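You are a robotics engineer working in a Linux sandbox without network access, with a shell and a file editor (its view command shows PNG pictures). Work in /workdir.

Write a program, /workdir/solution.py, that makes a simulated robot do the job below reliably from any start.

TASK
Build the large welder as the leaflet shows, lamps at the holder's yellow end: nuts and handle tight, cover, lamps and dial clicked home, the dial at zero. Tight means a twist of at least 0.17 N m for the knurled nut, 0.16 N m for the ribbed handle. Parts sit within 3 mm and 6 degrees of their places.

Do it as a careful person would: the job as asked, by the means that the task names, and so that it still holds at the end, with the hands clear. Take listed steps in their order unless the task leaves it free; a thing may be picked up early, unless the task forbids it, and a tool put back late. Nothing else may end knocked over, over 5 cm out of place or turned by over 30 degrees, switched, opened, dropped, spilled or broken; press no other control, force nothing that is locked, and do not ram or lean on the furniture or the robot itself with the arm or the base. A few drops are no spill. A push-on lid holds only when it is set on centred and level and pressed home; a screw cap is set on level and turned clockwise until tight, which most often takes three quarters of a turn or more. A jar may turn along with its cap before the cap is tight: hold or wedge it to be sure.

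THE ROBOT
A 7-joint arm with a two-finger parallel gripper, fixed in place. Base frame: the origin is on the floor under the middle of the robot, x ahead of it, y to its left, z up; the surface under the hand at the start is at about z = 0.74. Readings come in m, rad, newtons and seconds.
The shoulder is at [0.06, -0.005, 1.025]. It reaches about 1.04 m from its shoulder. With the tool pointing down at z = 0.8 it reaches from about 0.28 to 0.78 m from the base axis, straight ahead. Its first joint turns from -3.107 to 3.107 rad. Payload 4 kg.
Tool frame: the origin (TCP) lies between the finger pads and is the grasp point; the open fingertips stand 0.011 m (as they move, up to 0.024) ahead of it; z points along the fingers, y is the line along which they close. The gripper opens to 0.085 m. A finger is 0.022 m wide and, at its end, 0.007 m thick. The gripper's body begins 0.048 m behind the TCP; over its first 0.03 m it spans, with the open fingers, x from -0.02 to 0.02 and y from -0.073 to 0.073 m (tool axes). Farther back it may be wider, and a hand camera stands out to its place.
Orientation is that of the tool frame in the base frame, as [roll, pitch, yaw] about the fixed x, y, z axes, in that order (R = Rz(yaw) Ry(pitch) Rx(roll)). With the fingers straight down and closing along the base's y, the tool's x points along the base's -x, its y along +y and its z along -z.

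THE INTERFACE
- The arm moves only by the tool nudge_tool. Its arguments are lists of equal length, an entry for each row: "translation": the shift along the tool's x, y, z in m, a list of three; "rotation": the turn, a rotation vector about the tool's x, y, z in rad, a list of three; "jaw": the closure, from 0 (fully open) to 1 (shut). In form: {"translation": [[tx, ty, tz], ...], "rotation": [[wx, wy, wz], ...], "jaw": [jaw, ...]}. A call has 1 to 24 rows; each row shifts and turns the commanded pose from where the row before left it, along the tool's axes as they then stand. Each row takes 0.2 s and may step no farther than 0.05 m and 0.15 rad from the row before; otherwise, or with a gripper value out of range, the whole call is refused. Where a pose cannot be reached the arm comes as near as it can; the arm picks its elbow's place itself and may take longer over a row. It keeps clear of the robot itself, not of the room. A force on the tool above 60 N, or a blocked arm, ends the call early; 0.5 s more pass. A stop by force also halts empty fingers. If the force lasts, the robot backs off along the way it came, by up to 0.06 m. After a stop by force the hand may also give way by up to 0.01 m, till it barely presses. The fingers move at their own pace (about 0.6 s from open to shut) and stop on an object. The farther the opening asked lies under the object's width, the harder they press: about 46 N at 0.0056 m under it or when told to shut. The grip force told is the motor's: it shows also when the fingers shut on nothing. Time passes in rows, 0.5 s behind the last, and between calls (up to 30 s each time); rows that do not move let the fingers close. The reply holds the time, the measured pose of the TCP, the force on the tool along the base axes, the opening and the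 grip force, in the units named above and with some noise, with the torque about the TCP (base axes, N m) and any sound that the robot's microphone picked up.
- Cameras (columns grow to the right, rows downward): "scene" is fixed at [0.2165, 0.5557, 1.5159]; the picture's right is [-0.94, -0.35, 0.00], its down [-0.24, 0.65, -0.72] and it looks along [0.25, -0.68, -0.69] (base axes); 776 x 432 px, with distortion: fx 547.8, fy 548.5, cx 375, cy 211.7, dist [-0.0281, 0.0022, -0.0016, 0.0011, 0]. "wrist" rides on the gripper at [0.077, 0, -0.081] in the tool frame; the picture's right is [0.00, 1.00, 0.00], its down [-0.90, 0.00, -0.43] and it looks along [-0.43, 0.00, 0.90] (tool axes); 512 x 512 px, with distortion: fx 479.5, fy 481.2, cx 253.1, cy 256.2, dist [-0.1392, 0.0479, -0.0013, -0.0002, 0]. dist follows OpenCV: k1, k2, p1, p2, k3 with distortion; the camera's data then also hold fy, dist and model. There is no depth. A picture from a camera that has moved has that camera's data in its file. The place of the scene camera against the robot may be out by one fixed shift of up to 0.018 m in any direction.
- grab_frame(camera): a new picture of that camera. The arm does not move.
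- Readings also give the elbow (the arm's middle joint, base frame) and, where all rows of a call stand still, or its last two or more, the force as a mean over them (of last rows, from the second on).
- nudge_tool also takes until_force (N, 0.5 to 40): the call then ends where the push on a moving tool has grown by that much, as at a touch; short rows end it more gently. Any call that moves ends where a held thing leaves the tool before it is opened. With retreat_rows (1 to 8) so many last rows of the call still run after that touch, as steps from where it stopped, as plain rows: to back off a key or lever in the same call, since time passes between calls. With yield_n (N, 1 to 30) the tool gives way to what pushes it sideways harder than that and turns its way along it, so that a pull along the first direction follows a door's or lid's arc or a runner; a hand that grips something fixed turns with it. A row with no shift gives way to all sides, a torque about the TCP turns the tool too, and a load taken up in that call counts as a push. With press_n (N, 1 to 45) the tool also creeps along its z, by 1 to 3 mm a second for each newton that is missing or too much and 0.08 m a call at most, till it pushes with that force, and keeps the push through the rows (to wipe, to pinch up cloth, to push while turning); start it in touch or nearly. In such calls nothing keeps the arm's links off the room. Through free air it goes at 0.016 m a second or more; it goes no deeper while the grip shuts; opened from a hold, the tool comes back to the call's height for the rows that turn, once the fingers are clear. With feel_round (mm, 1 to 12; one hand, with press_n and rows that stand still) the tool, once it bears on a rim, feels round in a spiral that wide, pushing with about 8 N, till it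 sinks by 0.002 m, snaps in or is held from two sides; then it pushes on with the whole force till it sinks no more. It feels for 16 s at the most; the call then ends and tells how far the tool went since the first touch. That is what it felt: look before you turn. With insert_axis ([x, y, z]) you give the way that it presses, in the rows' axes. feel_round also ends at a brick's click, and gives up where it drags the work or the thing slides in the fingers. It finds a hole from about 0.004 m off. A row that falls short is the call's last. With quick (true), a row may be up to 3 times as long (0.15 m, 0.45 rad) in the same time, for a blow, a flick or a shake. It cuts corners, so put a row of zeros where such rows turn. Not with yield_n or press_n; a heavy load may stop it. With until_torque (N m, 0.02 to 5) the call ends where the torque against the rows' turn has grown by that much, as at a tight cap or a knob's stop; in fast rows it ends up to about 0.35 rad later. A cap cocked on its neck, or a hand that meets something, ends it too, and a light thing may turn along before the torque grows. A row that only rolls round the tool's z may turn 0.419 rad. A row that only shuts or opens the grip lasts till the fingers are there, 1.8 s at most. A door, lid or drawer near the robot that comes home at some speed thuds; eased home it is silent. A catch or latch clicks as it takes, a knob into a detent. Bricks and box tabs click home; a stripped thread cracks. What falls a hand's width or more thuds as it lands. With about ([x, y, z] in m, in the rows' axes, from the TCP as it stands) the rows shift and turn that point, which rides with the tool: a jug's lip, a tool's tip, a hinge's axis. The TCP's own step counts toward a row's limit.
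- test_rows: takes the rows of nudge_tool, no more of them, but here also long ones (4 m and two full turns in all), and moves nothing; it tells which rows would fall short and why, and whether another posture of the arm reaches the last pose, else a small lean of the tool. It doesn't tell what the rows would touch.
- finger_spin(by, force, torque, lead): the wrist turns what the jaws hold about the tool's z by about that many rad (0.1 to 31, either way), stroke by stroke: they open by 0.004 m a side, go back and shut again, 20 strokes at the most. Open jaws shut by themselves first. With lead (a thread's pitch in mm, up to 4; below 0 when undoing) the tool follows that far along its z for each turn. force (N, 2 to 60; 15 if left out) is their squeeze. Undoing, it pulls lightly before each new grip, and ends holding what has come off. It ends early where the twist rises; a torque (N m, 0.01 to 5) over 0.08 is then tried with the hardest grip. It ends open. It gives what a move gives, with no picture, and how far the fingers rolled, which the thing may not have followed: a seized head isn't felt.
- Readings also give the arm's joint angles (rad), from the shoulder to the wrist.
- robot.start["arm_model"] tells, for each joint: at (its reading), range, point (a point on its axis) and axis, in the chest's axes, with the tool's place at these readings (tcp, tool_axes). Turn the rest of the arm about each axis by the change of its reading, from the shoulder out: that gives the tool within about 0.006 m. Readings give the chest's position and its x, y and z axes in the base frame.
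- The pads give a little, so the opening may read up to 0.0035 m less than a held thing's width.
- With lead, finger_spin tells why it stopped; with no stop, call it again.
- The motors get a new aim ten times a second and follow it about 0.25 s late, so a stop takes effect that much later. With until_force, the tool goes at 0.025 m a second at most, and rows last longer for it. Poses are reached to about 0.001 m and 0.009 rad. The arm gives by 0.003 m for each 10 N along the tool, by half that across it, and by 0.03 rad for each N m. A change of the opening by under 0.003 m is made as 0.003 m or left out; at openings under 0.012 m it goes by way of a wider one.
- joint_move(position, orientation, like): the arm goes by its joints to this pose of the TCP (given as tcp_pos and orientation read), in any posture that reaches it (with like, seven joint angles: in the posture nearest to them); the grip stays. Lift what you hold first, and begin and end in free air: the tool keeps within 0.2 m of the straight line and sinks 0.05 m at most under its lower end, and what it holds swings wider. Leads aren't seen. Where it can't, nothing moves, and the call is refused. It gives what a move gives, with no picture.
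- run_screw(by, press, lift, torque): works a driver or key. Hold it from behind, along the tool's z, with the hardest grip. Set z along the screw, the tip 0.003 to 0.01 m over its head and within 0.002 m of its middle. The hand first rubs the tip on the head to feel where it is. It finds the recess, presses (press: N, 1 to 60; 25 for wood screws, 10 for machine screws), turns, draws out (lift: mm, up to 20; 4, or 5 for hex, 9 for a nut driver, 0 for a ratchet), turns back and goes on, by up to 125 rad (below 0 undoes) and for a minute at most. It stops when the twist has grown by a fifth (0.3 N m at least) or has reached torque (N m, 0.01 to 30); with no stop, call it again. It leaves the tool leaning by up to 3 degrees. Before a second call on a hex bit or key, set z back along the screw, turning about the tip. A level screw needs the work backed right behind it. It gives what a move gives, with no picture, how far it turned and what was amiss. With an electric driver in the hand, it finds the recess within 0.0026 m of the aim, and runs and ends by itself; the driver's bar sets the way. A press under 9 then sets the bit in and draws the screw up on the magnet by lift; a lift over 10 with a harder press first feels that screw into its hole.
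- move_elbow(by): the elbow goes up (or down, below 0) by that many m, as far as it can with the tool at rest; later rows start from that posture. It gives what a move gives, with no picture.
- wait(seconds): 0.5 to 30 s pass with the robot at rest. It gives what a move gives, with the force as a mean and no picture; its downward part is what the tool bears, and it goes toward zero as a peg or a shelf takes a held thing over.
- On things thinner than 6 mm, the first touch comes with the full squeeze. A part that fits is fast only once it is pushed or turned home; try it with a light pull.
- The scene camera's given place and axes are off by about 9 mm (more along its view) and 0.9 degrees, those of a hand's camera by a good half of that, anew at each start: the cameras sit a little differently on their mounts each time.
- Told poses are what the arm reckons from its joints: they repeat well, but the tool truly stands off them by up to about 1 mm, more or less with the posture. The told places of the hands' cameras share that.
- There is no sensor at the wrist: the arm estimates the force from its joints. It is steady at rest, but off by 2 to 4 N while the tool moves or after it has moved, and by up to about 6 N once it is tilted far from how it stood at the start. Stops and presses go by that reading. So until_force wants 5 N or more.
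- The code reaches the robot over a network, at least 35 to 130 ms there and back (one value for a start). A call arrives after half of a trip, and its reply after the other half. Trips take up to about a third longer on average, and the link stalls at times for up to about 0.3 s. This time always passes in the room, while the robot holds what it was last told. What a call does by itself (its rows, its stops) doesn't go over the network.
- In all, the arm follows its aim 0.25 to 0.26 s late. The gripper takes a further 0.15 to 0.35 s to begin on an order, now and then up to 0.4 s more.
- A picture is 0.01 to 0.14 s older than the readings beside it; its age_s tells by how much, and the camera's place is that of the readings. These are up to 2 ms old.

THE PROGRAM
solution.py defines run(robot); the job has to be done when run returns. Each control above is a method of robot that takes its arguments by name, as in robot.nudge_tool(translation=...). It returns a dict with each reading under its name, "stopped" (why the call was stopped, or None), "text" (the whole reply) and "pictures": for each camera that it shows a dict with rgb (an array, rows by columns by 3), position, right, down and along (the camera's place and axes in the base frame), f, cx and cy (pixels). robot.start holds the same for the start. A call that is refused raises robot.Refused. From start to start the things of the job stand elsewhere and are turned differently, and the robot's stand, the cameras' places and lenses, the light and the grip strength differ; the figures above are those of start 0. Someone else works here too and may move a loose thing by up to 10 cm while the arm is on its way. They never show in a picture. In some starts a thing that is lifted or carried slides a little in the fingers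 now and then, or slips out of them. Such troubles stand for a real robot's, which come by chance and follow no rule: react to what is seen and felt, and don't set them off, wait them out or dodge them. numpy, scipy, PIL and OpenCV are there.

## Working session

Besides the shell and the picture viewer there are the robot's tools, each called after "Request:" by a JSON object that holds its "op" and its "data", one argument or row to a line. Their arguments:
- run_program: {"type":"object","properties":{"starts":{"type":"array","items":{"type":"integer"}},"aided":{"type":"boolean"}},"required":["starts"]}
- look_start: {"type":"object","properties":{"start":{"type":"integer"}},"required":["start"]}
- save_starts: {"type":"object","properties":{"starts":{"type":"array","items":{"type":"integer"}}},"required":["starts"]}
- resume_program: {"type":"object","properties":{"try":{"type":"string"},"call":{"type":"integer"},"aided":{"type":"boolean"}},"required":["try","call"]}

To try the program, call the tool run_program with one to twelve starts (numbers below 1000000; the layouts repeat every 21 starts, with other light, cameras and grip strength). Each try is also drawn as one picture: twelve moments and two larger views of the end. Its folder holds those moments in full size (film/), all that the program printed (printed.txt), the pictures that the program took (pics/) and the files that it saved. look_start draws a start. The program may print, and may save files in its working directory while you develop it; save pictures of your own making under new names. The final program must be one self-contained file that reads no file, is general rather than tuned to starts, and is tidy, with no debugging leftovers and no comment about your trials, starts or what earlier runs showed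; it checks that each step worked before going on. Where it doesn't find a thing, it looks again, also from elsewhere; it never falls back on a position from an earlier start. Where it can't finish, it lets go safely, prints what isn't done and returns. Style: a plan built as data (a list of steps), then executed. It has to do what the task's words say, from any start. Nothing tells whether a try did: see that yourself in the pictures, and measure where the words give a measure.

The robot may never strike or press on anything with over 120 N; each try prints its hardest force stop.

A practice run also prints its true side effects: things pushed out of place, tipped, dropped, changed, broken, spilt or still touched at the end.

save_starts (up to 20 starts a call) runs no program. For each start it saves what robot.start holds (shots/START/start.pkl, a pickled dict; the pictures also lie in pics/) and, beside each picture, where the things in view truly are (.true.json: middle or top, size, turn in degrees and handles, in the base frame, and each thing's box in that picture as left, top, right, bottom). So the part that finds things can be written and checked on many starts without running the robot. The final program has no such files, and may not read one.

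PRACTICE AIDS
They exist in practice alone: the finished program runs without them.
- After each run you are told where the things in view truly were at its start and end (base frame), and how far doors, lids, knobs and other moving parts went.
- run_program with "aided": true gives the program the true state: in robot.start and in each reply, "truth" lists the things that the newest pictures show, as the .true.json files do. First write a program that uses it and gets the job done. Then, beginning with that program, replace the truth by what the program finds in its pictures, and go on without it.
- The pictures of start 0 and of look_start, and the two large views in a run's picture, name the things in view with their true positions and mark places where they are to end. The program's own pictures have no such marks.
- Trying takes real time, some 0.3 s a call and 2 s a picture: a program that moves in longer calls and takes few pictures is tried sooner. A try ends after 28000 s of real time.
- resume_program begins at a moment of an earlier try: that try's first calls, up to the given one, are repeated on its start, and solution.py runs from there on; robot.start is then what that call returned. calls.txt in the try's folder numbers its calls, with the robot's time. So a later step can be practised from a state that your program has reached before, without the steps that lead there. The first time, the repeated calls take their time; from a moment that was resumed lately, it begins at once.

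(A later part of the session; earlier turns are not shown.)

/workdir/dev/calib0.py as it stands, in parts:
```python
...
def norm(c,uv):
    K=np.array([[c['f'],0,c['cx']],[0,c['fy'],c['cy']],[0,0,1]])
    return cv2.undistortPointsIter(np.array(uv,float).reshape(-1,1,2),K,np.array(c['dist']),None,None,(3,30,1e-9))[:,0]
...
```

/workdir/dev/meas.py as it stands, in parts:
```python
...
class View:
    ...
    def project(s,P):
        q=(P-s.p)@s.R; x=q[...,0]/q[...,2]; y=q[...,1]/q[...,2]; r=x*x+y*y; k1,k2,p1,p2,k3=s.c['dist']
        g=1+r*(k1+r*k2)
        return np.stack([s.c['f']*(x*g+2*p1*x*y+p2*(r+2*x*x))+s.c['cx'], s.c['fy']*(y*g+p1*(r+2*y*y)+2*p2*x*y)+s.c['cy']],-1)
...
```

Request:
{"op": "run_program", "data": {
  "starts": [1,3,4,5,6,7,8,9,10,11,12,13],
  "aided": true
}}

```text
start 1: the program ran to its end; ended at 53 s after 37 calls; force stops 0; side effects: none; picture: runs/008_start1/film.png
truly, at the start (base frame, m): large heating plate middle [0.51, 0.014, 0.805], turned -66.0 degrees; cartridge heater middle [0.461, -0.174, 0.772], turned -113.0 degrees; cartridge heater middle [0.643, -0.261, 0.772], turned 126.0 degrees; temperature probe middle [0.52, -0.247, 0.77], turned -161.0 degrees; ceramic spacer middle [0.622, 0.088, 0.752], turned 98.0 degrees; short spacer middle [0.787, 0.138, 0.747], turned 163.0 degrees; ceramic spacer middle [0.612, 0.041, 0.752], turned 12.0 degrees; short spacer middle [0.64, -0.198, 0.747], turned -46.0 degrees; heat shield middle [0.4, -0.269, 0.747], turned 165.0 degrees; mounting flange middle [0.471, -0.454, 0.747], turned -75.0 degrees; long-spindle thermostat middle [0.712, -0.23, 0.759], turned -27.0 degrees; finned cooler middle [0.65, -0.569, 0.748], turned -10.0 degrees; knurled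 nut middle [0.478, -0.589, 0.746], turned 72.0 degrees; knurled nut middle [0.486, -0.668, 0.746], turned 59.0 degrees; large welder cover middle [0.623, -0.419, 0.76], turned -106.0 degrees; red panel lamp middle [0.643, -0.192, 0.762], turned -177.0 degrees
truly, at the end (base frame, m): large heating plate middle [0.51, 0.014, 0.805], turned -66.0 degrees; cartridge heater middle [0.461, -0.174, 0.772], turned -113.0 degrees; cartridge heater middle [0.643, -0.261, 0.772], turned 126.0 degrees; temperature probe middle [0.52, -0.247, 0.77], turned -161.0 degrees; ceramic spacer middle [0.622, 0.088, 0.752], turned 98.0 degrees; short spacer middle [0.787, 0.138, 0.747], turned 163.0 degrees; ceramic spacer middle [0.612, 0.041, 0.752], turned 12.0 degrees; short spacer middle [0.64, -0.198, 0.747], turned -46.0 degrees; heat shield middle [0.4, -0.269, 0.747], turned 165.0 degrees; mounting flange middle [0.471, -0.454, 0.747], turned -75.0 degrees; long-spindle thermostat middle [0.712, -0.23, 0.759], turned -27.0 degrees; finned cooler middle [0.65, -0.569, 0.748], turned -10.0 degrees; knurled nut middle [0.478, -0.589, 0.746], turned 72.0 degrees; knurled nut middle [0.486, -0.668, 0.746], turned 59.0 degrees; large welder cover middle [0.623, -0.419, 0.76], turned -106.0 degrees; red panel lamp middle [0.643, -0.192, 0.762], turned -177.0 degrees
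[ 0.53921083 -0.24474971  0.76      ] 52.5 57.02076601982117 6049.917028188705

start 3: the program ran to its end; ended at 49 s after 35 calls; force stops 0; side effects: none; picture: runs/008_start3/film.png
truly, at the start (base frame, m): large heating plate middle [0.585, 0.025, 0.805], turned -90.0 degrees; cartridge heater middle [0.465, -0.164, 0.772], turned 46.0 degrees; cartridge heater middle [0.449, 0.268, 0.772], turned 16.0 degrees; temperature probe middle [0.355, -0.045, 0.764], turned -162.0 degrees; ceramic spacer middle [0.745, 0.006, 0.752], turned -49.0 degrees; short spacer middle [0.574, 0.18, 0.747], turned -78.0 degrees; ceramic spacer middle [0.52, -0.049, 0.752], turned 161.0 degrees; short spacer middle [0.365, -0.184, 0.747], turned -130.0 degrees; heat shield middle [0.465, 0.054, 0.747], turned 158.0 degrees; mounting flange middle [0.465, -0.374, 0.747], turned -158.0 degrees; long-spindle thermostat middle [0.615, -0.472, 0.759], turned 35.0 degrees; finned cooler middle [0.46, -0.238, 0.748], turned -170.0 degrees; knurled nut middle [0.442, -0.457, 0.746], turned -81.0 degrees; knurled nut middle [0.66, -0.542, 0.746], turned -84.0 degrees; large welder cover middle [0.692, -0.351, 0.76], turned -71.0 degrees; red panel lamp middle [0.753, -0.039, 0.748], turned -42.0 degrees
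truly, at the end (base frame, m): large heating plate middle [0.585, 0.025, 0.805], turned -90.0 degrees; cartridge heater middle [0.465, -0.164, 0.772], turned 46.0 degrees; cartridge heater middle [0.449, 0.268, 0.772], turned 16.0 degrees; temperature probe middle [0.355, -0.045, 0.764], turned -162.0 degrees; ceramic spacer middle [0.745, 0.006, 0.752], turned -49.0 degrees; ceramic spacer middle [0.52, -0.049, 0.752], turned 161.0 degrees; short spacer middle [0.365, -0.184, 0.747], turned -130.0 degrees; heat shield middle [0.465, 0.054, 0.747], turned 158.0 degrees; mounting flange middle [0.465, -0.374, 0.747], turned -158.0 degrees; long-spindle thermostat middle [0.615, -0.472, 0.759], turned 35.0 degrees; finned cooler middle [0.46, -0.238, 0.748], turned -170.0 degrees; knurled nut middle [0.442, -0.457, 0.746], turned -81.0 degrees; knurled nut middle [0.66, -0.542, 0.746], turned -84.0 degrees; large welder cover middle [0.692, -0.351, 0.76], turned -71.0 degrees; red panel lamp middle [0.753, -0.039, 0.748], turned -42.0 degrees; white panel lamp middle [0.625, -0.104, 0.748], turned 30.0 degrees
[ 0.54887265 -0.21620169  0.76      ] 48.5 55.450517654418945 6062.859738826752

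start 4: the program crashed; ended at 6 s after 3 calls; force stops 0; side effects: none; picture: runs/008_start4/film.png
truly, at the start (base frame, m): large heating plate middle [0.563, 0.02, 0.805], turned -85.0 degrees; cartridge heater middle [0.726, 0.125, 0.772], turned -83.0 degrees; cartridge heater middle [0.58, -0.18, 0.778], turned 136.0 degrees; temperature probe middle [0.457, 0.057, 0.764], turned 99.0 degrees; ceramic spacer middle [0.574, -0.104, 0.752], turned 40.0 degrees; short spacer middle [0.658, -0.216, 0.747], turned -16.0 degrees; ceramic spacer middle [0.396, -0.062, 0.752], turned 81.0 degrees; short spacer middle [0.495, -0.024, 0.747], turned 61.0 degrees; heat shield middle [0.385, -0.208, 0.747], turned -25.0 degrees; mounting flange middle [0.379, -0.38, 0.747], turned -64.0 degrees; long-spindle thermostat middle [0.672, -0.321, 0.759], turned -118.0 degrees; finned cooler middle [0.498, -0.511, 0.748], turned -165.0 degrees; knurled nut middle [0.584, -0.581, 0.746], turned -152.0 degrees; knurled nut middle [0.519, -0.453, 0.746], turned 10.0 degrees; large welder cover middle [0.635, -0.438, 0.76], turned -88.0 degrees; red panel lamp middle [0.705, -0.165, 0.748], turned 117.0 degrees
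truly, at the end (base frame, m): large heating plate middle [0.563, 0.02, 0.805], turned -85.0 degrees; cartridge heater middle [0.726, 0.125, 0.772], turned -83.0 degrees; cartridge heater middle [0.58, -0.18, 0.778], turned 136.0 degrees; temperature probe middle [0.457, 0.057, 0.764], turned 99.0 degrees; heat shield middle [0.385, -0.208, 0.747], turned -25.0 degrees; mounting flange middle [0.379, -0.38, 0.747], turned -64.0 degrees; finned cooler middle [0.498, -0.511, 0.748], turned -165.0 degrees; knurled nut middle [0.584, -0.581, 0.746], turned -152.0 degrees; large welder cover middle [0.635, -0.438, 0.76], turned -88.0 degrees; ribbed handle middle [0.672, -0.597, 0.757], turned 74.0 degrees; blue test plug middle [0.519, -0.905, 0.747], turned -90.0 degrees
Traceback (most recent call last):
  File "solution.py", line 76, in run
    if abs(A.q[2])>0.35: A.jm(T)
                         ~~~~^^^
  File "solution.py", line 57, in jm
    s.last=s.r.joint_move(position=T[:3,3].tolist(),orientation=Ro.from_matrix(T[:3,:3]).as_euler('xyz').tolist(),like=ik(T).tolist()); s.aim=T
           ~~~~~~~~~~~~~~^^^^^^^^^^^^^^^^^^^^^^^^^^^^^^^^^^^^^^^^^^^^^^^^^^^^^^^^^^^^^^^^^^^^^^^^^^^^^^^^^^^^^^^^^^^^^^^^^^^^^^^^^^^^^
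Refused: it found no way there; nothing moved

start 5: the program ran to its end; ended at 51 s after 36 calls; force stops 0; side effects: none; picture: runs/008_start5/film.png
truly, at the start (base frame, m): large heating plate middle [0.511, 0.002, 0.805], turned -96.0 degrees; cartridge heater middle [0.629, -0.28, 0.772], turned 68.0 degrees; cartridge heater middle [0.71, -0.06, 0.772], turned 60.0 degrees; temperature probe middle [0.519, -0.253, 0.77], turned 84.0 degrees; ceramic spacer middle [0.756, 0.188, 0.752], turned 15.0 degrees; short spacer middle [0.797, 0.03, 0.747], turned 140.0 degrees; ceramic spacer middle [0.656, 0.17, 0.752], turned -38.0 degrees; short spacer middle [0.681, -0.221, 0.747], turned -55.0 degrees; heat shield middle [0.407, 0.09, 0.747], turned -50.0 degrees; mounting flange middle [0.614, -0.674, 0.747], turned -15.0 degrees; long-spindle thermostat middle [0.523, -0.361, 0.759], turned -173.0 degrees; finned cooler middle [0.437, -0.119, 0.748], turned -126.0 degrees; knurled nut middle [0.362, -0.378, 0.746], turned -132.0 degrees; knurled nut middle [0.501, -0.509, 0.746], turned 147.0 degrees; large welder cover middle [0.657, -0.396, 0.76], turned 178.0 degrees; red panel lamp middle [0.711, -0.007, 0.748], turned 49.0 degrees
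truly, at the end (base frame, m): large heating plate middle [0.511, 0.002, 0.805], turned -96.0 degrees; cartridge heater middle [0.629, -0.28, 0.772], turned 68.0 degrees; cartridge heater middle [0.71, -0.06, 0.772], turned 60.0 degrees; temperature probe middle [0.519, -0.253, 0.77], turned 84.0 degrees; ceramic spacer middle [0.756, 0.188, 0.752], turned 15.0 degrees; short spacer middle [0.797, 0.03, 0.747], turned 140.0 degrees; short spacer middle [0.681, -0.221, 0.747], turned -55.0 degrees; heat shield middle [0.407, 0.09, 0.747], turned -50.0 degrees; mounting flange middle [0.614, -0.674, 0.747], turned -15.0 degrees; long-spindle thermostat middle [0.523, -0.361, 0.759], turned -173.0 degrees; finned cooler middle [0.437, -0.119, 0.748], turned -126.0 degrees; knurled nut middle [0.362, -0.378, 0.746], turned -132.0 degrees; knurled nut middle [0.501, -0.509, 0.746], turned 147.0 degrees; large welder cover middle [0.657, -0.396, 0.76], turned 178.0 degrees; red panel lamp middle [0.711, -0.007, 0.748], turned 49.0 degrees; white panel lamp middle [0.744, -0.141, 0.748], turned 104.0 degrees
[ 0.55489711 -0.19190799  0.76      ] 50.8 57.940664768218994 6064.802008390427

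start 6: the program ran to its end; ended at 53 s after 36 calls; force stops 0; side effects: none; picture: runs/008_start6/film.png
truly, at the start (base frame, m): large heating plate middle [0.534, 0.123, 0.805], turned -114.0 degrees; cartridge heater middle [0.649, 0.243, 0.772], turned -178.0 degrees; cartridge heater middle [0.62, -0.189, 0.772], turned 103.0 degrees; temperature probe middle [0.48, -0.145, 0.764], turned 33.0 degrees; ceramic spacer middle [0.584, 0.268, 0.752], turned 38.0 degrees; short spacer middle [0.623, -0.123, 0.747], turned 18.0 degrees; ceramic spacer middle [0.557, 0.005, 0.752], turned -1.0 degrees; short spacer middle [0.612, 0.031, 0.747], turned -136.0 degrees; heat shield middle [0.366, 0.139, 0.747], turned 123.0 degrees; mounting flange middle [0.402, -0.582, 0.747], turned -128.0 degrees; long-spindle thermostat middle [0.683, -0.172, 0.759], turned 118.0 degrees; finned cooler middle [0.481, -0.265, 0.748], turned -132.0 degrees; knurled nut middle [0.443, -0.383, 0.746], turned 54.0 degrees; knurled nut middle [0.376, -0.357, 0.746], turned 168.0 degrees; large welder cover middle [0.61, -0.389, 0.76], turned -51.0 degrees; red panel lamp middle [0.733, 0.062, 0.748], turned 148.0 degrees
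truly, at the end (base frame, m): large heating plate middle [0.534, 0.123, 0.805], turned -114.0 degrees; cartridge heater middle [0.649, 0.243, 0.772], turned -178.0 degrees; cartridge heater middle [0.62, -0.189, 0.772], turned 103.0 degrees; temperature probe middle [0.48, -0.145, 0.764], turned 33.0 degrees; ceramic spacer middle [0.584, 0.268, 0.752], turned 38.0 degrees; short spacer middle [0.623, -0.123, 0.747], turned 18.0 degrees; ceramic spacer middle [0.557, 0.005, 0.752], turned -1.0 degrees; short spacer middle [0.612, 0.031, 0.747], turned -136.0 degrees; heat shield middle [0.366, 0.139, 0.747], turned 123.0 degrees; mounting flange middle [0.402, -0.582, 0.747], turned -128.0 degrees; long-spindle thermostat middle [0.683, -0.172, 0.759], turned 118.0 degrees; finned cooler middle [0.481, -0.265, 0.748], turned -132.0 degrees; knurled nut middle [0.443, -0.383, 0.746], turned 54.0 degrees; knurled nut middle [0.376, -0.357, 0.746], turned 168.0 degrees; large welder cover middle [0.61, -0.389, 0.76], turned -51.0 degrees; red panel lamp middle [0.733, 0.062, 0.748], turned 148.0 degrees
[ 0.53446531 -0.11733184  0.76      ] 52.6 57.08940815925598 6035.671317815781

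start 7: the program ran to its end; ended at 47 s after 35 calls; force stops 0; side effects: none; picture: runs/008_start7/film.png
truly, at the start (base frame, m): large heating plate middle [0.536, -0.008, 0.805], turned -79.0 degrees; cartridge heater middle [0.483, 0.028, 0.772], turned -5.0 degrees; cartridge heater middle [0.485, -0.088, 0.772], turned 160.0 degrees; temperature probe middle [0.447, 0.075, 0.764], turned 10.0 degrees; ceramic spacer middle [0.625, -0.221, 0.752], turned 146.0 degrees; short spacer middle [0.593, 0.068, 0.747], turned -91.0 degrees; ceramic spacer middle [0.743, 0.021, 0.752], turned -11.0 degrees; short spacer middle [0.74, -0.185, 0.747], turned 69.0 degrees; heat shield middle [0.421, 0.185, 0.747], turned 8.0 degrees; mounting flange middle [0.368, -0.433, 0.747], turned 95.0 degrees; long-spindle thermostat middle [0.724, -0.414, 0.759], turned 42.0 degrees; finned cooler middle [0.489, -0.631, 0.748], turned -153.0 degrees; knurled nut middle [0.369, -0.625, 0.746], turned -22.0 degrees; knurled nut middle [0.557, -0.607, 0.746], turned 111.0 degrees; large welder cover middle [0.561, -0.46, 0.76], turned -120.0 degrees; red panel lamp middle [0.635, -0.114, 0.748], turned -22.0 degrees
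truly, at the end (base frame, m): large heating plate middle [0.536, -0.008, 0.805], turned -79.0 degrees; cartridge heater middle [0.483, 0.028, 0.772], turned -5.0 degrees; cartridge heater middle [0.485, -0.088, 0.772], turned 160.0 degrees; temperature probe middle [0.447, 0.075, 0.764], turned 10.0 degrees; ceramic spacer middle [0.625, -0.221, 0.752], turned 146.0 degrees; ceramic spacer middle [0.743, 0.021, 0.752], turned -11.0 degrees; short spacer middle [0.74, -0.185, 0.747], turned 69.0 degrees; heat shield middle [0.421, 0.185, 0.747], turned 8.0 degrees; mounting flange middle [0.368, -0.433, 0.747], turned 95.0 degrees; long-spindle thermostat middle [0.724, -0.414, 0.759], turned 42.0 degrees; finned cooler middle [0.489, -0.631, 0.748], turned -153.0 degrees; knurled nut middle [0.369, -0.625, 0.746], turned -22.0 degrees; knurled nut middle [0.557, -0.607, 0.746], turned 111.0 degrees; large welder cover middle [0.561, -0.46, 0.76], turned -120.0 degrees; red panel lamp middle [0.635, -0.114, 0.748], turned -22.0 degrees; white panel lamp middle [0.687, -0.22, 0.748], turned 8.0 degrees
[ 0.55795357 -0.22157456  0.76      ] 46.5 53.08124899864197 6063.623247623444

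start 8: the program ran to its end; ended at 52 s after 36 calls; force stops 0; side effects: none; picture: runs/008_start8/film.png
truly, at the start (base frame, m): large heating plate middle [0.585, -0.025, 0.805], turned -90.0 degrees; cartridge heater middle [0.541, -0.096, 0.772], turned 172.0 degrees; cartridge heater middle [0.479, -0.253, 0.772], turned -114.0 degrees; temperature probe middle [0.581, -0.195, 0.77], turned -167.0 degrees; ceramic spacer middle [0.618, 0.104, 0.752], turned 7.0 degrees; short spacer middle [0.625, 0.041, 0.747], turned 80.0 degrees; ceramic spacer middle [0.41, 0.032, 0.752], turned -6.0 degrees; short spacer middle [0.548, -0.034, 0.747], turned 173.0 degrees; heat shield middle [0.392, -0.109, 0.747], turned -45.0 degrees; mounting flange middle [0.312, -0.544, 0.747], turned 79.0 degrees; long-spindle thermostat middle [0.413, -0.442, 0.759], turned -170.0 degrees; finned cooler middle [0.707, -0.687, 0.748], turned -51.0 degrees; knurled nut middle [0.613, -0.501, 0.746], turned 179.0 degrees; knurled nut middle [0.443, -0.601, 0.746], turned -24.0 degrees; large welder cover middle [0.602, -0.4, 0.76], turned -13.0 degrees; red panel lamp middle [0.734, -0.088, 0.748], turned 124.0 degrees
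truly, at the end (base frame, m): large heating plate middle [0.585, -0.025, 0.805], turned -90.0 degrees; cartridge heater middle [0.541, -0.096, 0.772], turned 172.0 degrees; cartridge heater middle [0.479, -0.253, 0.772], turned -114.0 degrees; temperature probe middle [0.581, -0.195, 0.77], turned -167.0 degrees; ceramic spacer middle [0.618, 0.104, 0.752], turned 7.0 degrees; ceramic spacer middle [0.41, 0.032, 0.752], turned -6.0 degrees; short spacer middle [0.548, -0.034, 0.747], turned 173.0 degrees; heat shield middle [0.392, -0.109, 0.747], turned -45.0 degrees; mounting flange middle [0.312, -0.544, 0.747], turned 79.0 degrees; long-spindle thermostat middle [0.413, -0.442, 0.759], turned -170.0 degrees; finned cooler middle [0.707, -0.687, 0.748], turned -51.0 degrees; knurled nut middle [0.613, -0.501, 0.746], turned 179.0 degrees; knurled nut middle [0.443, -0.601, 0.746], turned -24.0 degrees; large welder cover middle [0.602, -0.4, 0.76], turned -13.0 degrees; red panel lamp middle [0.734, -0.088, 0.748], turned 124.0 degrees; white panel lamp middle [0.747, -0.171, 0.748], turned 161.0 degrees
STOP None (array([125.8, 517.4, -32.1]), array([  815.,   -14., -2372.])) [-0.922, 1.279, -2.131, 1.552, 1.353, 2.047, 3.063]
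[ 0.5488352  -0.26042105  0.76      ] 52.1 54.97817635536194 6049.669580459595

start 9: the program ran to its end; ended at 51 s after 36 calls; force stops 0; side effects: none; picture: runs/008_start9/film.png
truly, at the start (base frame, m): large heating plate middle [0.623, 0.115, 0.805], turned -104.0 degrees; cartridge heater middle [0.527, 0.118, 0.772], turned -44.0 degrees; cartridge heater middle [0.782, 0.119, 0.772], turned 21.0 degrees; temperature probe middle [0.523, 0.164, 0.764], turned 47.0 degrees; ceramic spacer middle [0.765, 0.018, 0.752], turned -63.0 degrees; short spacer middle [0.658, -0.003, 0.747], turned -18.0 degrees; ceramic spacer middle [0.479, 0.052, 0.752], turned -106.0 degrees; short spacer middle [0.775, -0.024, 0.747], turned -78.0 degrees; heat shield middle [0.475, -0.159, 0.747], turned -137.0 degrees; mounting flange middle [0.741, -0.245, 0.747], turned -96.0 degrees; long-spindle thermostat middle [0.671, -0.12, 0.759], turned 106.0 degrees; finned cooler middle [0.657, -0.202, 0.748], turned -95.0 degrees; knurled nut middle [0.524, -0.54, 0.746], turned -137.0 degrees; knurled nut middle [0.68, -0.375, 0.746], turned -10.0 degrees; large welder cover middle [0.612, -0.365, 0.76], turned -84.0 degrees; red panel lamp middle [0.686, 0.036, 0.748], turned 89.0 degrees
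truly, at the end (base frame, m): large heating plate middle [0.623, 0.115, 0.805], turned -104.0 degrees; cartridge heater middle [0.527, 0.118, 0.772], turned -44.0 degrees; cartridge heater middle [0.782, 0.119, 0.772], turned 21.0 degrees; temperature probe middle [0.523, 0.164, 0.764], turned 47.0 degrees; ceramic spacer middle [0.765, 0.018, 0.752], turned -63.0 degrees; short spacer middle [0.658, -0.003, 0.747], turned -18.0 degrees; ceramic spacer middle [0.479, 0.052, 0.752], turned -106.0 degrees; short spacer middle [0.775, -0.024, 0.747], turned -78.0 degrees; heat shield middle [0.475, -0.159, 0.747], turned -137.0 degrees; mounting flange middle [0.741, -0.245, 0.747], turned -96.0 degrees; long-spindle thermostat middle [0.671, -0.12, 0.759], turned 106.0 degrees; finned cooler middle [0.657, -0.202, 0.748], turned -95.0 degrees; knurled nut middle [0.524, -0.54, 0.746], turned -137.0 degrees; knurled nut middle [0.68, -0.375, 0.746], turned -10.0 degrees; large welder cover middle [0.612, -0.365, 0.76], turned -84.0 degrees; red panel lamp middle [0.686, 0.036, 0.748], turned 89.0 degrees
[ 0.60034708 -0.14079226  0.76      ] 51.2 56.12184119224548 6047.9841141700745

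start 10: the program ran to its end; ended at 50 s after 36 calls; force stops 0; side effects: none; picture: runs/008_start10/film.png
truly, at the start (base frame, m): large heating plate middle [0.581, 0.064, 0.805], turned -91.0 degrees; cartridge heater middle [0.636, -0.089, 0.772], turned -35.0 degrees; cartridge heater middle [0.578, 0.248, 0.772], turned 63.0 degrees; temperature probe middle [0.449, 0.163, 0.764], turned 100.0 degrees; ceramic spacer middle [0.674, 0.218, 0.752], turned 150.0 degrees; short spacer middle [0.627, 0.072, 0.747], turned 3.0 degrees; ceramic spacer middle [0.735, 0.224, 0.752], turned -90.0 degrees; short spacer middle [0.793, 0.144, 0.747], turned -25.0 degrees; heat shield middle [0.468, 0.055, 0.747], turned -42.0 degrees; mounting flange middle [0.391, -0.294, 0.747], turned 56.0 degrees; long-spindle thermostat middle [0.425, -0.166, 0.759], turned -63.0 degrees; finned cooler middle [0.866, -0.475, 0.748], turned 54.0 degrees; knurled nut middle [0.486, -0.54, 0.746], turned 161.0 degrees; knurled nut middle [0.519, -0.319, 0.746], turned 78.0 degrees; large welder cover middle [0.63, -0.283, 0.76], turned -125.0 degrees; red panel lamp middle [0.648, 0.003, 0.748], turned -98.0 degrees
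truly, at the end (base frame, m): large heating plate middle [0.581, 0.064, 0.805], turned -91.0 degrees; cartridge heater middle [0.636, -0.089, 0.772], turned -35.0 degrees; cartridge heater middle [0.578, 0.248, 0.772], turned 63.0 degrees; temperature probe middle [0.449, 0.163, 0.764], turned 100.0 degrees; short spacer middle [0.793, 0.144, 0.747], turned -25.0 degrees; heat shield middle [0.468, 0.055, 0.747], turned -42.0 degrees; mounting flange middle [0.391, -0.294, 0.747], turned 56.0 degrees; long-spindle thermostat middle [0.425, -0.166, 0.759], turned -63.0 degrees; finned cooler middle [0.866, -0.475, 0.748], turned 54.0 degrees; knurled nut middle [0.486, -0.54, 0.746], turned 161.0 degrees; knurled nut middle [0.519, -0.319, 0.746], turned 78.0 degrees; large welder cover middle [0.63, -0.283, 0.76], turned -125.0 degrees; red panel lamp middle [0.648, 0.003, 0.748], turned -98.0 degrees; white panel lamp middle [0.714, -0.019, 0.748], turned 175.0 degrees; heat dial middle [0.653, -0.398, 0.748], turned 2.0 degrees; ribbed handle middle [0.641, -0.53, 0.757], turned 111.0 degrees
[ 0.55125234 -0.15708521  0.76      ] 50.1 56.874492168426514 6049.831520557404

start 11: the program ran to its end; ended at 51 s after 36 calls; force stops 0; side effects: none; picture: runs/008_start11/film.png
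truly, at the start (base frame, m): large heating plate middle [0.567, 0.024, 0.805], turned -89.0 degrees; cartridge heater middle [0.604, -0.188, 0.772], turned 52.0 degrees; cartridge heater middle [0.726, 0.028, 0.772], turned -99.0 degrees; temperature probe middle [0.589, 0.133, 0.764], turned 76.0 degrees; ceramic spacer middle [0.353, -0.103, 0.752], turned -150.0 degrees; short spacer middle [0.684, 0.183, 0.747], turned -5.0 degrees; ceramic spacer middle [0.723, -0.037, 0.752], turned -159.0 degrees; short spacer middle [0.46, 0.079, 0.747], turned -31.0 degrees; heat shield middle [0.419, 0.005, 0.747], turned -2.0 degrees; mounting flange middle [0.438, -0.399, 0.747], turned -163.0 degrees; long-spindle thermostat middle [0.446, -0.118, 0.759], turned 176.0 degrees; finned cooler middle [0.417, -0.179, 0.748], turned -70.0 degrees; knurled nut middle [0.496, -0.48, 0.746], turned -109.0 degrees; knurled nut middle [0.553, -0.591, 0.746], turned 68.0 degrees; large welder cover middle [0.678, -0.302, 0.76], turned -117.0 degrees; red panel lamp middle [0.626, -0.087, 0.748], turned -87.0 degrees
truly, at the end (base frame, m): large heating plate middle [0.567, 0.024, 0.805], turned -89.0 degrees; cartridge heater middle [0.604, -0.188, 0.772], turned 52.0 degrees; cartridge heater middle [0.726, 0.028, 0.772], turned -99.0 degrees; temperature probe middle [0.589, 0.133, 0.764], turned 76.0 degrees; ceramic spacer middle [0.353, -0.103, 0.752], turned -150.0 degrees; short spacer middle [0.684, 0.183, 0.747], turned -5.0 degrees; ceramic spacer middle [0.723, -0.037, 0.752], turned -159.0 degrees; short spacer middle [0.46, 0.079, 0.747], turned -31.0 degrees; heat shield middle [0.419, 0.005, 0.747], turned -2.0 degrees; mounting flange middle [0.438,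 -0.399, 0.747], turned -163.0 degrees; long-spindle thermostat middle [0.446, -0.118, 0.759], turned 176.0 degrees; finned cooler middle [0.417, -0.179, 0.748], turned -70.0 degrees; knurled nut middle [0.496, -0.48, 0.746], turned -109.0 degrees; knurled nut middle [0.553, -0.591, 0.746], turned 68.0 degrees; large welder cover middle [0.678, -0.302, 0.76], turned -117.0 degrees; red panel lamp middle [0.626, -0.087, 0.748], turned -87.0 degrees
[ 0.52596182 -0.18300187  0.76      ] 50.6 56.828819274902344 6065.061278104782

start 12: the program ran to its end; ended at 53 s after 36 calls; force stops 0; side effects: none; picture: runs/008_start12/film.png
truly, at the start (base frame, m): large heating plate middle [0.611, -0.035, 0.805], turned -76.0 degrees; cartridge heater middle [0.733, 0.113, 0.772], turned 78.0 degrees; cartridge heater middle [0.583, 0.086, 0.772], turned -150.0 degrees; temperature probe middle [0.686, -0.207, 0.764], turned -7.0 degrees; ceramic spacer middle [0.534, -0.024, 0.752], turned -31.0 degrees; short spacer middle [0.768, 0.007, 0.747], turned -147.0 degrees; ceramic spacer middle [0.779, -0.086, 0.752], turned 176.0 degrees; short spacer middle [0.532, -0.147, 0.747], turned -180.0 degrees; heat shield middle [0.473, 0.13, 0.747], turned -126.0 degrees; mounting flange middle [0.423, -0.176, 0.747], turned -44.0 degrees; long-spindle thermostat middle [0.718, -0.276, 0.759], turned 101.0 degrees; finned cooler middle [0.396, -0.499, 0.748], turned 59.0 degrees; knurled nut middle [0.493, -0.614, 0.746], turned 175.0 degrees; knurled nut middle [0.449, -0.574, 0.746], turned -62.0 degrees; large welder cover middle [0.611, -0.455, 0.76], turned -52.0 degrees; red panel lamp middle [0.689, -0.061, 0.748], turned 166.0 degrees
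truly, at the end (base frame, m): large heating plate middle [0.611, -0.035, 0.805], turned -76.0 degrees; cartridge heater middle [0.583, 0.086, 0.772], turned -150.0 degrees; temperature probe middle [0.686, -0.207, 0.764], turned -7.0 degrees; ceramic spacer middle [0.534, -0.024, 0.752], turned -31.0 degrees; short spacer middle [0.768, 0.007, 0.747], turned -147.0 degrees; ceramic spacer middle [0.779, -0.086, 0.752], turned 176.0 degrees; short spacer middle [0.532, -0.147, 0.747], turned -180.0 degrees; heat shield middle [0.473, 0.13, 0.747], turned -126.0 degrees; mounting flange middle [0.423, -0.176, 0.747], turned -44.0 degrees; long-spindle thermostat middle [0.718, -0.276, 0.759], turned 101.0 degrees; finned cooler middle [0.396, -0.499, 0.748], turned 59.0 degrees; knurled nut middle [0.493, -0.614, 0.746], turned 175.0 degrees; knurled nut middle [0.449, -0.574, 0.746], turned -62.0 degrees; large welder cover middle [0.611, -0.455, 0.76], turned -52.0 degrees; red panel lamp middle [0.689, -0.061, 0.748], turned 166.0 degrees; white panel lamp middle [0.761, -0.166, 0.748], turned 135.0 degrees
[ 0.59374913 -0.2709659   0.76      ] 52.5 56.71829152107239 6033.832775115967

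start 13: the program ran to its end; ended at 52 s after 36 calls; force stops 0; side effects: none; picture: runs/008_start13/film.png
truly, at the start (base frame, m): large heating plate middle [0.578, 0.137, 0.805], turned -80.0 degrees; cartridge heater middle [0.498, 0.258, 0.772], turned -141.0 degrees; cartridge heater middle [0.702, -0.107, 0.772], turned 159.0 degrees; temperature probe middle [0.485, 0.2, 0.764], turned 172.0 degrees; ceramic spacer middle [0.461, 0.037, 0.752], turned 70.0 degrees; short spacer middle [0.522, 0.202, 0.747], turned 174.0 degrees; ceramic spacer middle [0.646, 0.159, 0.752], turned -80.0 degrees; short spacer middle [0.645, -0.1, 0.747], turned 141.0 degrees; heat shield middle [0.408, -0.074, 0.747], turned -70.0 degrees; mounting flange middle [0.491, -0.547, 0.747], turned 164.0 degrees; long-spindle thermostat middle [0.645, -0.487, 0.759], turned -58.0 degrees; finned cooler middle [0.402, -0.236, 0.748], turned 132.0 degrees; knurled nut middle [0.407, -0.383, 0.746], turned -2.0 degrees; knurled nut middle [0.514, -0.349, 0.746], turned 147.0 degrees; large welder cover middle [0.62, -0.223, 0.76], turned -93.0 degrees; red panel lamp middle [0.633, 0.071, 0.748], turned -72.0 degrees
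truly, at the end (base frame, m): large heating plate middle [0.578, 0.137, 0.805], turned -80.0 degrees; cartridge heater middle [0.498, 0.258, 0.772], turned -141.0 degrees; cartridge heater middle [0.702, -0.107, 0.772], turned 159.0 degrees; temperature probe middle [0.485, 0.2, 0.764], turned 172.0 degrees; ceramic spacer middle [0.461, 0.037, 0.752], turned 70.0 degrees; short spacer middle [0.522, 0.202, 0.747], turned 174.0 degrees; ceramic spacer middle [0.646, 0.159, 0.752], turned -80.0 degrees; short spacer middle [0.645, -0.1, 0.747], turned 141.0 degrees; heat shield middle [0.408, -0.074, 0.747], turned -70.0 degrees; mounting flange middle [0.491, -0.547, 0.747], turned 164.0 degrees; long-spindle thermostat middle [0.645, -0.487, 0.759], turned -58.0 degrees; finned cooler middle [0.402, -0.236, 0.748], turned 132.0 degrees; knurled nut middle [0.407, -0.383, 0.746], turned -2.0 degrees; knurled nut middle [0.514, -0.349, 0.746], turned 147.0 degrees; large welder cover middle [0.62, -0.223, 0.76], turned -93.0 degrees; red panel lamp middle [0.633, 0.071, 0.748], turned -72.0 degrees
[ 0.53476389 -0.07809301  0.76      ] 51.5 56.87623977661133 6034.688214063644
```

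Request:
{"op": "run_program", "data": {
  "starts": [14,16,17,18,19],
  "aided": true
}}

```text
start 14: the program ran to its end; ended at 52 s after 36 calls; force stops 0; side effects: none; picture: runs/009_start14/film.png
truly, at the start (base frame, m): large heating plate middle [0.578, 0.087, 0.805], turned -85.0 degrees; cartridge heater middle [0.364, 0.213, 0.772], turned 36.0 degrees; cartridge heater middle [0.778, 0.1, 0.772], turned -79.0 degrees; temperature probe middle [0.682, 0.268, 0.764], turned 55.0 degrees; ceramic spacer middle [0.635, 0.213, 0.752], turned -81.0 degrees; short spacer middle [0.455, 0.119, 0.747], turned -94.0 degrees; ceramic spacer middle [0.427, 0.254, 0.752], turned -7.0 degrees; short spacer middle [0.523, 0.193, 0.747], turned -168.0 degrees; heat shield middle [0.432, -0.02, 0.747], turned -124.0 degrees; mounting flange middle [0.447, -0.277, 0.747], turned -48.0 degrees; long-spindle thermostat middle [0.461, -0.123, 0.759], turned 7.0 degrees; finned cooler middle [0.338, -0.451, 0.748], turned 89.0 degrees; knurled nut middle [0.544, -0.575, 0.746], turned 119.0 degrees; knurled nut middle [0.41, -0.477, 0.746], turned 21.0 degrees; large welder cover middle [0.664, -0.34, 0.76], turned 98.0 degrees; red panel lamp middle [0.637, 0.028, 0.748], turned -93.0 degrees
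truly, at the end (base frame, m): large heating plate middle [0.578, 0.087, 0.805], turned -85.0 degrees; cartridge heater middle [0.364, 0.213, 0.772], turned 36.0 degrees; cartridge heater middle [0.778, 0.1, 0.772], turned -79.0 degrees; temperature probe middle [0.682, 0.268, 0.764], turned 55.0 degrees; ceramic spacer middle [0.635, 0.213, 0.752], turned -81.0 degrees; short spacer middle [0.455, 0.119, 0.747], turned -94.0 degrees; ceramic spacer middle [0.427, 0.254, 0.752], turned -7.0 degrees; short spacer middle [0.523, 0.193, 0.747], turned -168.0 degrees; heat shield middle [0.432, -0.02, 0.747], turned -124.0 degrees; mounting flange middle [0.447, -0.277, 0.747], turned -48.0 degrees; long-spindle thermostat middle [0.461, -0.123, 0.759], turned 7.0 degrees; finned cooler middle [0.338, -0.451, 0.748], turned 89.0 degrees; knurled nut middle [0.544, -0.575, 0.746], turned 119.0 degrees; knurled nut middle [0.41, -0.477, 0.746], turned 21.0 degrees; large welder cover middle [0.664, -0.34, 0.76], turned 98.0 degrees; red panel lamp middle [0.637, 0.028, 0.748], turned -93.0 degrees
[ 0.52573542 -0.1657657   0.76      ] 51.5 64.0959825515747 6144.510331869125

start 16: the program ran to its end; ended at 50 s after 36 calls; force stops 0; side effects: none; picture: runs/009_start16/film.png
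truly, at the start (base frame, m): large heating plate middle [0.534, 0.009, 0.805], turned -90.0 degrees; cartridge heater middle [0.705, -0.104, 0.772], turned 163.0 degrees; cartridge heater middle [0.617, -0.203, 0.772], turned 66.0 degrees; temperature probe middle [0.609, -0.259, 0.764], turned -178.0 degrees; ceramic spacer middle [0.539, -0.108, 0.752], turned 89.0 degrees; short spacer middle [0.631, -0.028, 0.747], turned 94.0 degrees; ceramic spacer middle [0.39, -0.156, 0.752], turned -28.0 degrees; short spacer middle [0.612, 0.067, 0.747], turned 10.0 degrees; heat shield middle [0.411, -0.284, 0.747], turned 37.0 degrees; mounting flange middle [0.435, -0.448, 0.747], turned -26.0 degrees; long-spindle thermostat middle [0.69, -0.239, 0.759], turned 75.0 degrees; finned cooler middle [0.683, -0.32, 0.748], turned 82.0 degrees; knurled nut middle [0.374, -0.556, 0.746], turned -87.0 degrees; large welder cover middle [0.592, -0.458, 0.76], turned -72.0 degrees; red panel lamp middle [0.742, -0.063, 0.748], turned -76.0 degrees; white panel lamp middle [0.706, -0.148, 0.748], turned 56.0 degrees
truly, at the end (base frame, m): large heating plate middle [0.534, 0.009, 0.805], turned -90.0 degrees; cartridge heater middle [0.705, -0.104, 0.772], turned 163.0 degrees; cartridge heater middle [0.617, -0.203, 0.772], turned 66.0 degrees; temperature probe middle [0.609, -0.259, 0.764], turned -178.0 degrees; ceramic spacer middle [0.539, -0.108, 0.752], turned 89.0 degrees; short spacer middle [0.631, -0.028, 0.747], turned 94.0 degrees; ceramic spacer middle [0.39, -0.156, 0.752], turned -28.0 degrees; short spacer middle [0.612, 0.067, 0.747], turned 10.0 degrees; heat shield middle [0.411, -0.284, 0.747], turned 37.0 degrees; mounting flange middle [0.435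, -0.448, 0.747], turned -26.0 degrees; long-spindle thermostat middle [0.69, -0.239, 0.759], turned 75.0 degrees; finned cooler middle [0.683, -0.32, 0.748], turned 82.0 degrees; knurled nut middle [0.374, -0.556, 0.746], turned -87.0 degrees; knurled nut middle [0.671, -0.591, 0.746], turned 126.0 degrees; large welder cover middle [0.592, -0.458, 0.76], turned -72.0 degrees; red panel lamp middle [0.742, -0.063, 0.748], turned -76.0 degrees
[ 0.5428395  -0.22397399  0.76      ] 50.1 60.08970403671265 6160.475682020187

start 17: the program ran to its end; ended at 48 s after 35 calls; force stops 0; side effects: none; picture: runs/009_start17/film.png
truly, at the start (base frame, m): large heating plate middle [0.665, -0.002, 0.805], turned -89.0 degrees; cartridge heater middle [0.67, 0.129, 0.772], turned -159.0 degrees; cartridge heater middle [0.817, 0.099, 0.772], turned -44.0 degrees; temperature probe middle [0.472, 0.011, 0.764], turned -73.0 degrees; ceramic spacer middle [0.522, -0.061, 0.752], turned -41.0 degrees; short spacer middle [0.761, -0.15, 0.747], turned -45.0 degrees; ceramic spacer middle [0.573, 0.04, 0.752], turned 131.0 degrees; short spacer middle [0.729, 0.174, 0.747], turned -81.0 degrees; heat shield middle [0.478, -0.232, 0.747], turned -88.0 degrees; mounting flange middle [0.467, -0.476, 0.747], turned -75.0 degrees; long-spindle thermostat middle [0.369, -0.288, 0.759], turned 130.0 degrees; finned cooler middle [0.712, -0.214, 0.748], turned 78.0 degrees; knurled nut middle [0.584, -0.472, 0.746], turned -18.0 degrees; knurled nut middle [0.591, -0.556, 0.746], turned -4.0 degrees; large welder cover middle [0.722, -0.343, 0.76], turned -117.0 degrees; red panel lamp middle [0.725, -0.038, 0.766], turned -90.0 degrees
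truly, at the end (base frame, m): large heating plate middle [0.665, -0.002, 0.805], turned -89.0 degrees; cartridge heater middle [0.817, 0.099, 0.772], turned -44.0 degrees; temperature probe middle [0.472, 0.011, 0.764], turned -73.0 degrees; ceramic spacer middle [0.522, -0.061, 0.752], turned -41.0 degrees; short spacer middle [0.761, -0.15, 0.747], turned -45.0 degrees; ceramic spacer middle [0.573, 0.04, 0.752], turned 131.0 degrees; heat shield middle [0.478, -0.232, 0.747], turned -88.0 degrees; mounting flange middle [0.467, -0.476, 0.747], turned -75.0 degrees; long-spindle thermostat middle [0.369, -0.288, 0.759], turned 130.0 degrees; finned cooler middle [0.712, -0.214, 0.748], turned 78.0 degrees; knurled nut middle [0.584, -0.472, 0.746], turned -18.0 degrees; knurled nut middle [0.591, -0.556, 0.746], turned -4.0 degrees; large welder cover middle [0.722, -0.343, 0.76], turned -117.0 degrees; red panel lamp middle [0.725, -0.038, 0.766], turned -90.0 degrees; white panel lamp middle [0.689, -0.107, 0.748], turned 177.0 degrees; heat dial middle [0.877, -0.442, 0.748], turned -8.0 degrees
[ 0.58440184 -0.22611174  0.76      ] 47.6 56.6970751285553 6144.4099798202515

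start 18: the program ran to its end; ended at 51 s after 36 calls; force stops 0; side effects: none; picture: runs/009_start18/film.png
truly, at the start (base frame, m): large heating plate middle [0.614, 0.115, 0.805], turned -105.0 degrees; cartridge heater middle [0.713, 0.212, 0.772], turned -97.0 degrees; cartridge heater middle [0.575, -0.058, 0.778], turned 121.0 degrees; temperature probe middle [0.792, -0.12, 0.764], turned -48.0 degrees; ceramic spacer middle [0.879, 0.283, 0.752], turned -113.0 degrees; short spacer middle [0.769, -0.163, 0.747], turned 39.0 degrees; ceramic spacer middle [0.827, 0.158, 0.752], turned 171.0 degrees; short spacer middle [0.791, -0.002, 0.747], turned -12.0 degrees; heat shield middle [0.475, -0.002, 0.747], turned 175.0 degrees; mounting flange middle [0.434, -0.247, 0.747], turned -165.0 degrees; long-spindle thermostat middle [0.496, -0.1, 0.759], turned -174.0 degrees; finned cooler middle [0.734, -0.113, 0.748], turned -158.0 degrees; knurled nut middle [0.522, -0.365, 0.746], turned 123.0 degrees; knurled nut middle [0.587, -0.387, 0.746], turned 14.0 degrees; large welder cover middle [0.666, -0.264, 0.76], turned -125.0 degrees; red panel lamp middle [0.681, 0.112, 0.748], turned -49.0 degrees
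truly, at the end (base frame, m): large heating plate middle [0.614, 0.115, 0.805], turned -105.0 degrees; cartridge heater middle [0.713, 0.212, 0.772], turned -97.0 degrees; cartridge heater middle [0.575, -0.058, 0.778], turned 121.0 degrees; temperature probe middle [0.792, -0.12, 0.764], turned -48.0 degrees; short spacer middle [0.769, -0.163, 0.747], turned 39.0 degrees; short spacer middle [0.791, -0.002, 0.747], turned -12.0 degrees; heat shield middle [0.475, -0.002, 0.747], turned 175.0 degrees; mounting flange middle [0.434, -0.247, 0.747], turned -165.0 degrees; long-spindle thermostat middle [0.496, -0.1, 0.759], turned -174.0 degrees; finned cooler middle [0.734, -0.113, 0.748], turned -158.0 degrees; knurled nut middle [0.522, -0.365, 0.746], turned 123.0 degrees; knurled nut middle [0.587, -0.387, 0.746], turned 14.0 degrees; large welder cover middle [0.666, -0.264, 0.76], turned -125.0 degrees; white panel lamp middle [0.691, 0.026, 0.748], turned 149.0 degrees; heat dial middle [0.639, -0.439, 0.748], turned -91.0 degrees; ribbed handle middle [0.783, -0.489, 0.786], turned -113.0 degrees
[ 0.59185958 -0.15618916  0.76      ] 51.1 61.00281023979187 6143.993057012558

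start 19: the program ran to its end; ended at 52 s after 37 calls; force stops 0; side effects: none; picture: runs/009_start19/film.png
truly, at the start (base frame, m): large heating plate middle [0.617, 0.1, 0.805], turned -114.0 degrees; cartridge heater middle [0.703, 0.252, 0.772], turned -71.0 degrees; cartridge heater middle [0.68, -0.146, 0.772], turned -93.0 degrees; temperature probe middle [0.501, -0.113, 0.764], turned 141.0 degrees; ceramic spacer middle [0.781, 0.111, 0.752], turned 89.0 degrees; short spacer middle [0.507, 0.015, 0.747], turned -138.0 degrees; ceramic spacer middle [0.535, 0.076, 0.752], turned -156.0 degrees; short spacer middle [0.76, 0.304, 0.747], turned -64.0 degrees; heat shield middle [0.373, 0.021, 0.747], turned -84.0 degrees; mounting flange middle [0.439, -0.192, 0.747], turned -90.0 degrees; long-spindle thermostat middle [0.744, -0.148, 0.759], turned 143.0 degrees; finned cooler middle [0.75, -0.306, 0.748], turned 29.0 degrees; knurled nut middle [0.454, -0.438, 0.746], turned -76.0 degrees; knurled nut middle [0.423, -0.51, 0.746], turned -34.0 degrees; large welder cover middle [0.56, -0.311, 0.76], turned 64.0 degrees; red panel lamp middle [0.756, -0.008, 0.748], turned -167.0 degrees
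truly, at the end (base frame, m): large heating plate middle [0.617, 0.1, 0.805], turned -114.0 degrees; cartridge heater middle [0.703, 0.252, 0.772], turned -71.0 degrees; cartridge heater middle [0.68, -0.146, 0.772], turned -93.0 degrees; temperature probe middle [0.501, -0.113, 0.764], turned 141.0 degrees; ceramic spacer middle [0.781, 0.111, 0.752], turned 89.0 degrees; short spacer middle [0.507, 0.015, 0.747], turned -138.0 degrees; ceramic spacer middle [0.535, 0.076, 0.752], turned -156.0 degrees; short spacer middle [0.76, 0.304, 0.747], turned -64.0 degrees; heat shield middle [0.373, 0.021, 0.747], turned -84.0 degrees; mounting flange middle [0.439, -0.192, 0.747], turned -90.0 degrees; long-spindle thermostat middle [0.744, -0.148, 0.759], turned 143.0 degrees; finned cooler middle [0.75, -0.306, 0.748], turned 29.0 degrees; knurled nut middle [0.454, -0.438, 0.746], turned -76.0 degrees; knurled nut middle [0.423, -0.51, 0.746], turned -34.0 degrees; large welder cover middle [0.56, -0.311, 0.76], turned 64.0 degrees; red panel lamp middle [0.756, -0.008, 0.748], turned -167.0 degrees
[ 0.60580249 -0.10943899  0.76      ] 52.0 60.91879224777222 6144.481929302216
```

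```bash
cd /workdir
ls runs; ls runs/00[789]*/log.pkl | wc -l; ls dev
```

```text
002_start1
003_start0
004_start0
005_start0
006_start0
007_start0
007_start1
007_start15
007_start2
008_start1
008_start10
008_start11
008_start12
008_start13
008_start3
008_start4
008_start5
008_start6
008_start7
008_start8
008_start9
009_start14
009_start16
009_start17
009_start18
009_start19
19
D004.npy
D006.npy
calib0.py
e1.py
e2.py
e3.py
e4.py
e5.py
lib0.py
lib1.py
m1.py
m2.py
meas.py
rel.py
```

```bash
cd /workdir/dev; cat > data.py <<'E'
import glob,pickle,json,numpy as np
def log(i): return pickle.load(open(glob.glob(f'/workdir/runs/00[789]_start{i}/log.pkl')[0],'rb'))
def truth(i): return json.load(open(f'/workdir/shots/{i}/pics/000_scene.true.json'))['things']
STARTS=[i for i in range(20) if i!=4]
E
python3 - <<'E'
import cv2,numpy as np
from data import *
from meas import View
ims=[]
for i in STARTS:
    L=log(i); c=np.array([t['centre'] for t in truth(i) if t['name']=='red panel lamp'][0])
    V=[View(l['cam'],np.zeros(6)) for l in L if l['name']=='survey']
    d=[np.linalg.norm(v.project(c)-[256,230]) for v in V]; v=V[int(np.argmin(d))]; u=v.project(c+[0,-0.03,0])
    k=1.3; im=cv2.warpAffine(v.rgb[:,:,::-1],np.array([[k,0,170-k*u[0]],[0,k,130-k*u[1]]]),(340,260),flags=cv2.INTER_CUBIC)
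    ims.append(cv2.putText(im,str(i),(3,16),0,.6,(255,0,255),2))
ims.append(ims[0]*0)
cv2.imwrite('/workdir/view/a.png',np.vstack([np.hstack(ims[k:k+5]) for k in range(0,20,5)]))
L=log(2); cv2.imwrite('/workdir/view/b.png',np.vstack([np.hstack([cv2.resize(l['cam']['rgb'][:,:,::-1],(320,320),interpolation=cv2.INTER_AREA) for l in r]) for r in (L[9:4:-1][::-1],L[:5][::-1])]))
E
```

```text
(no output)
```

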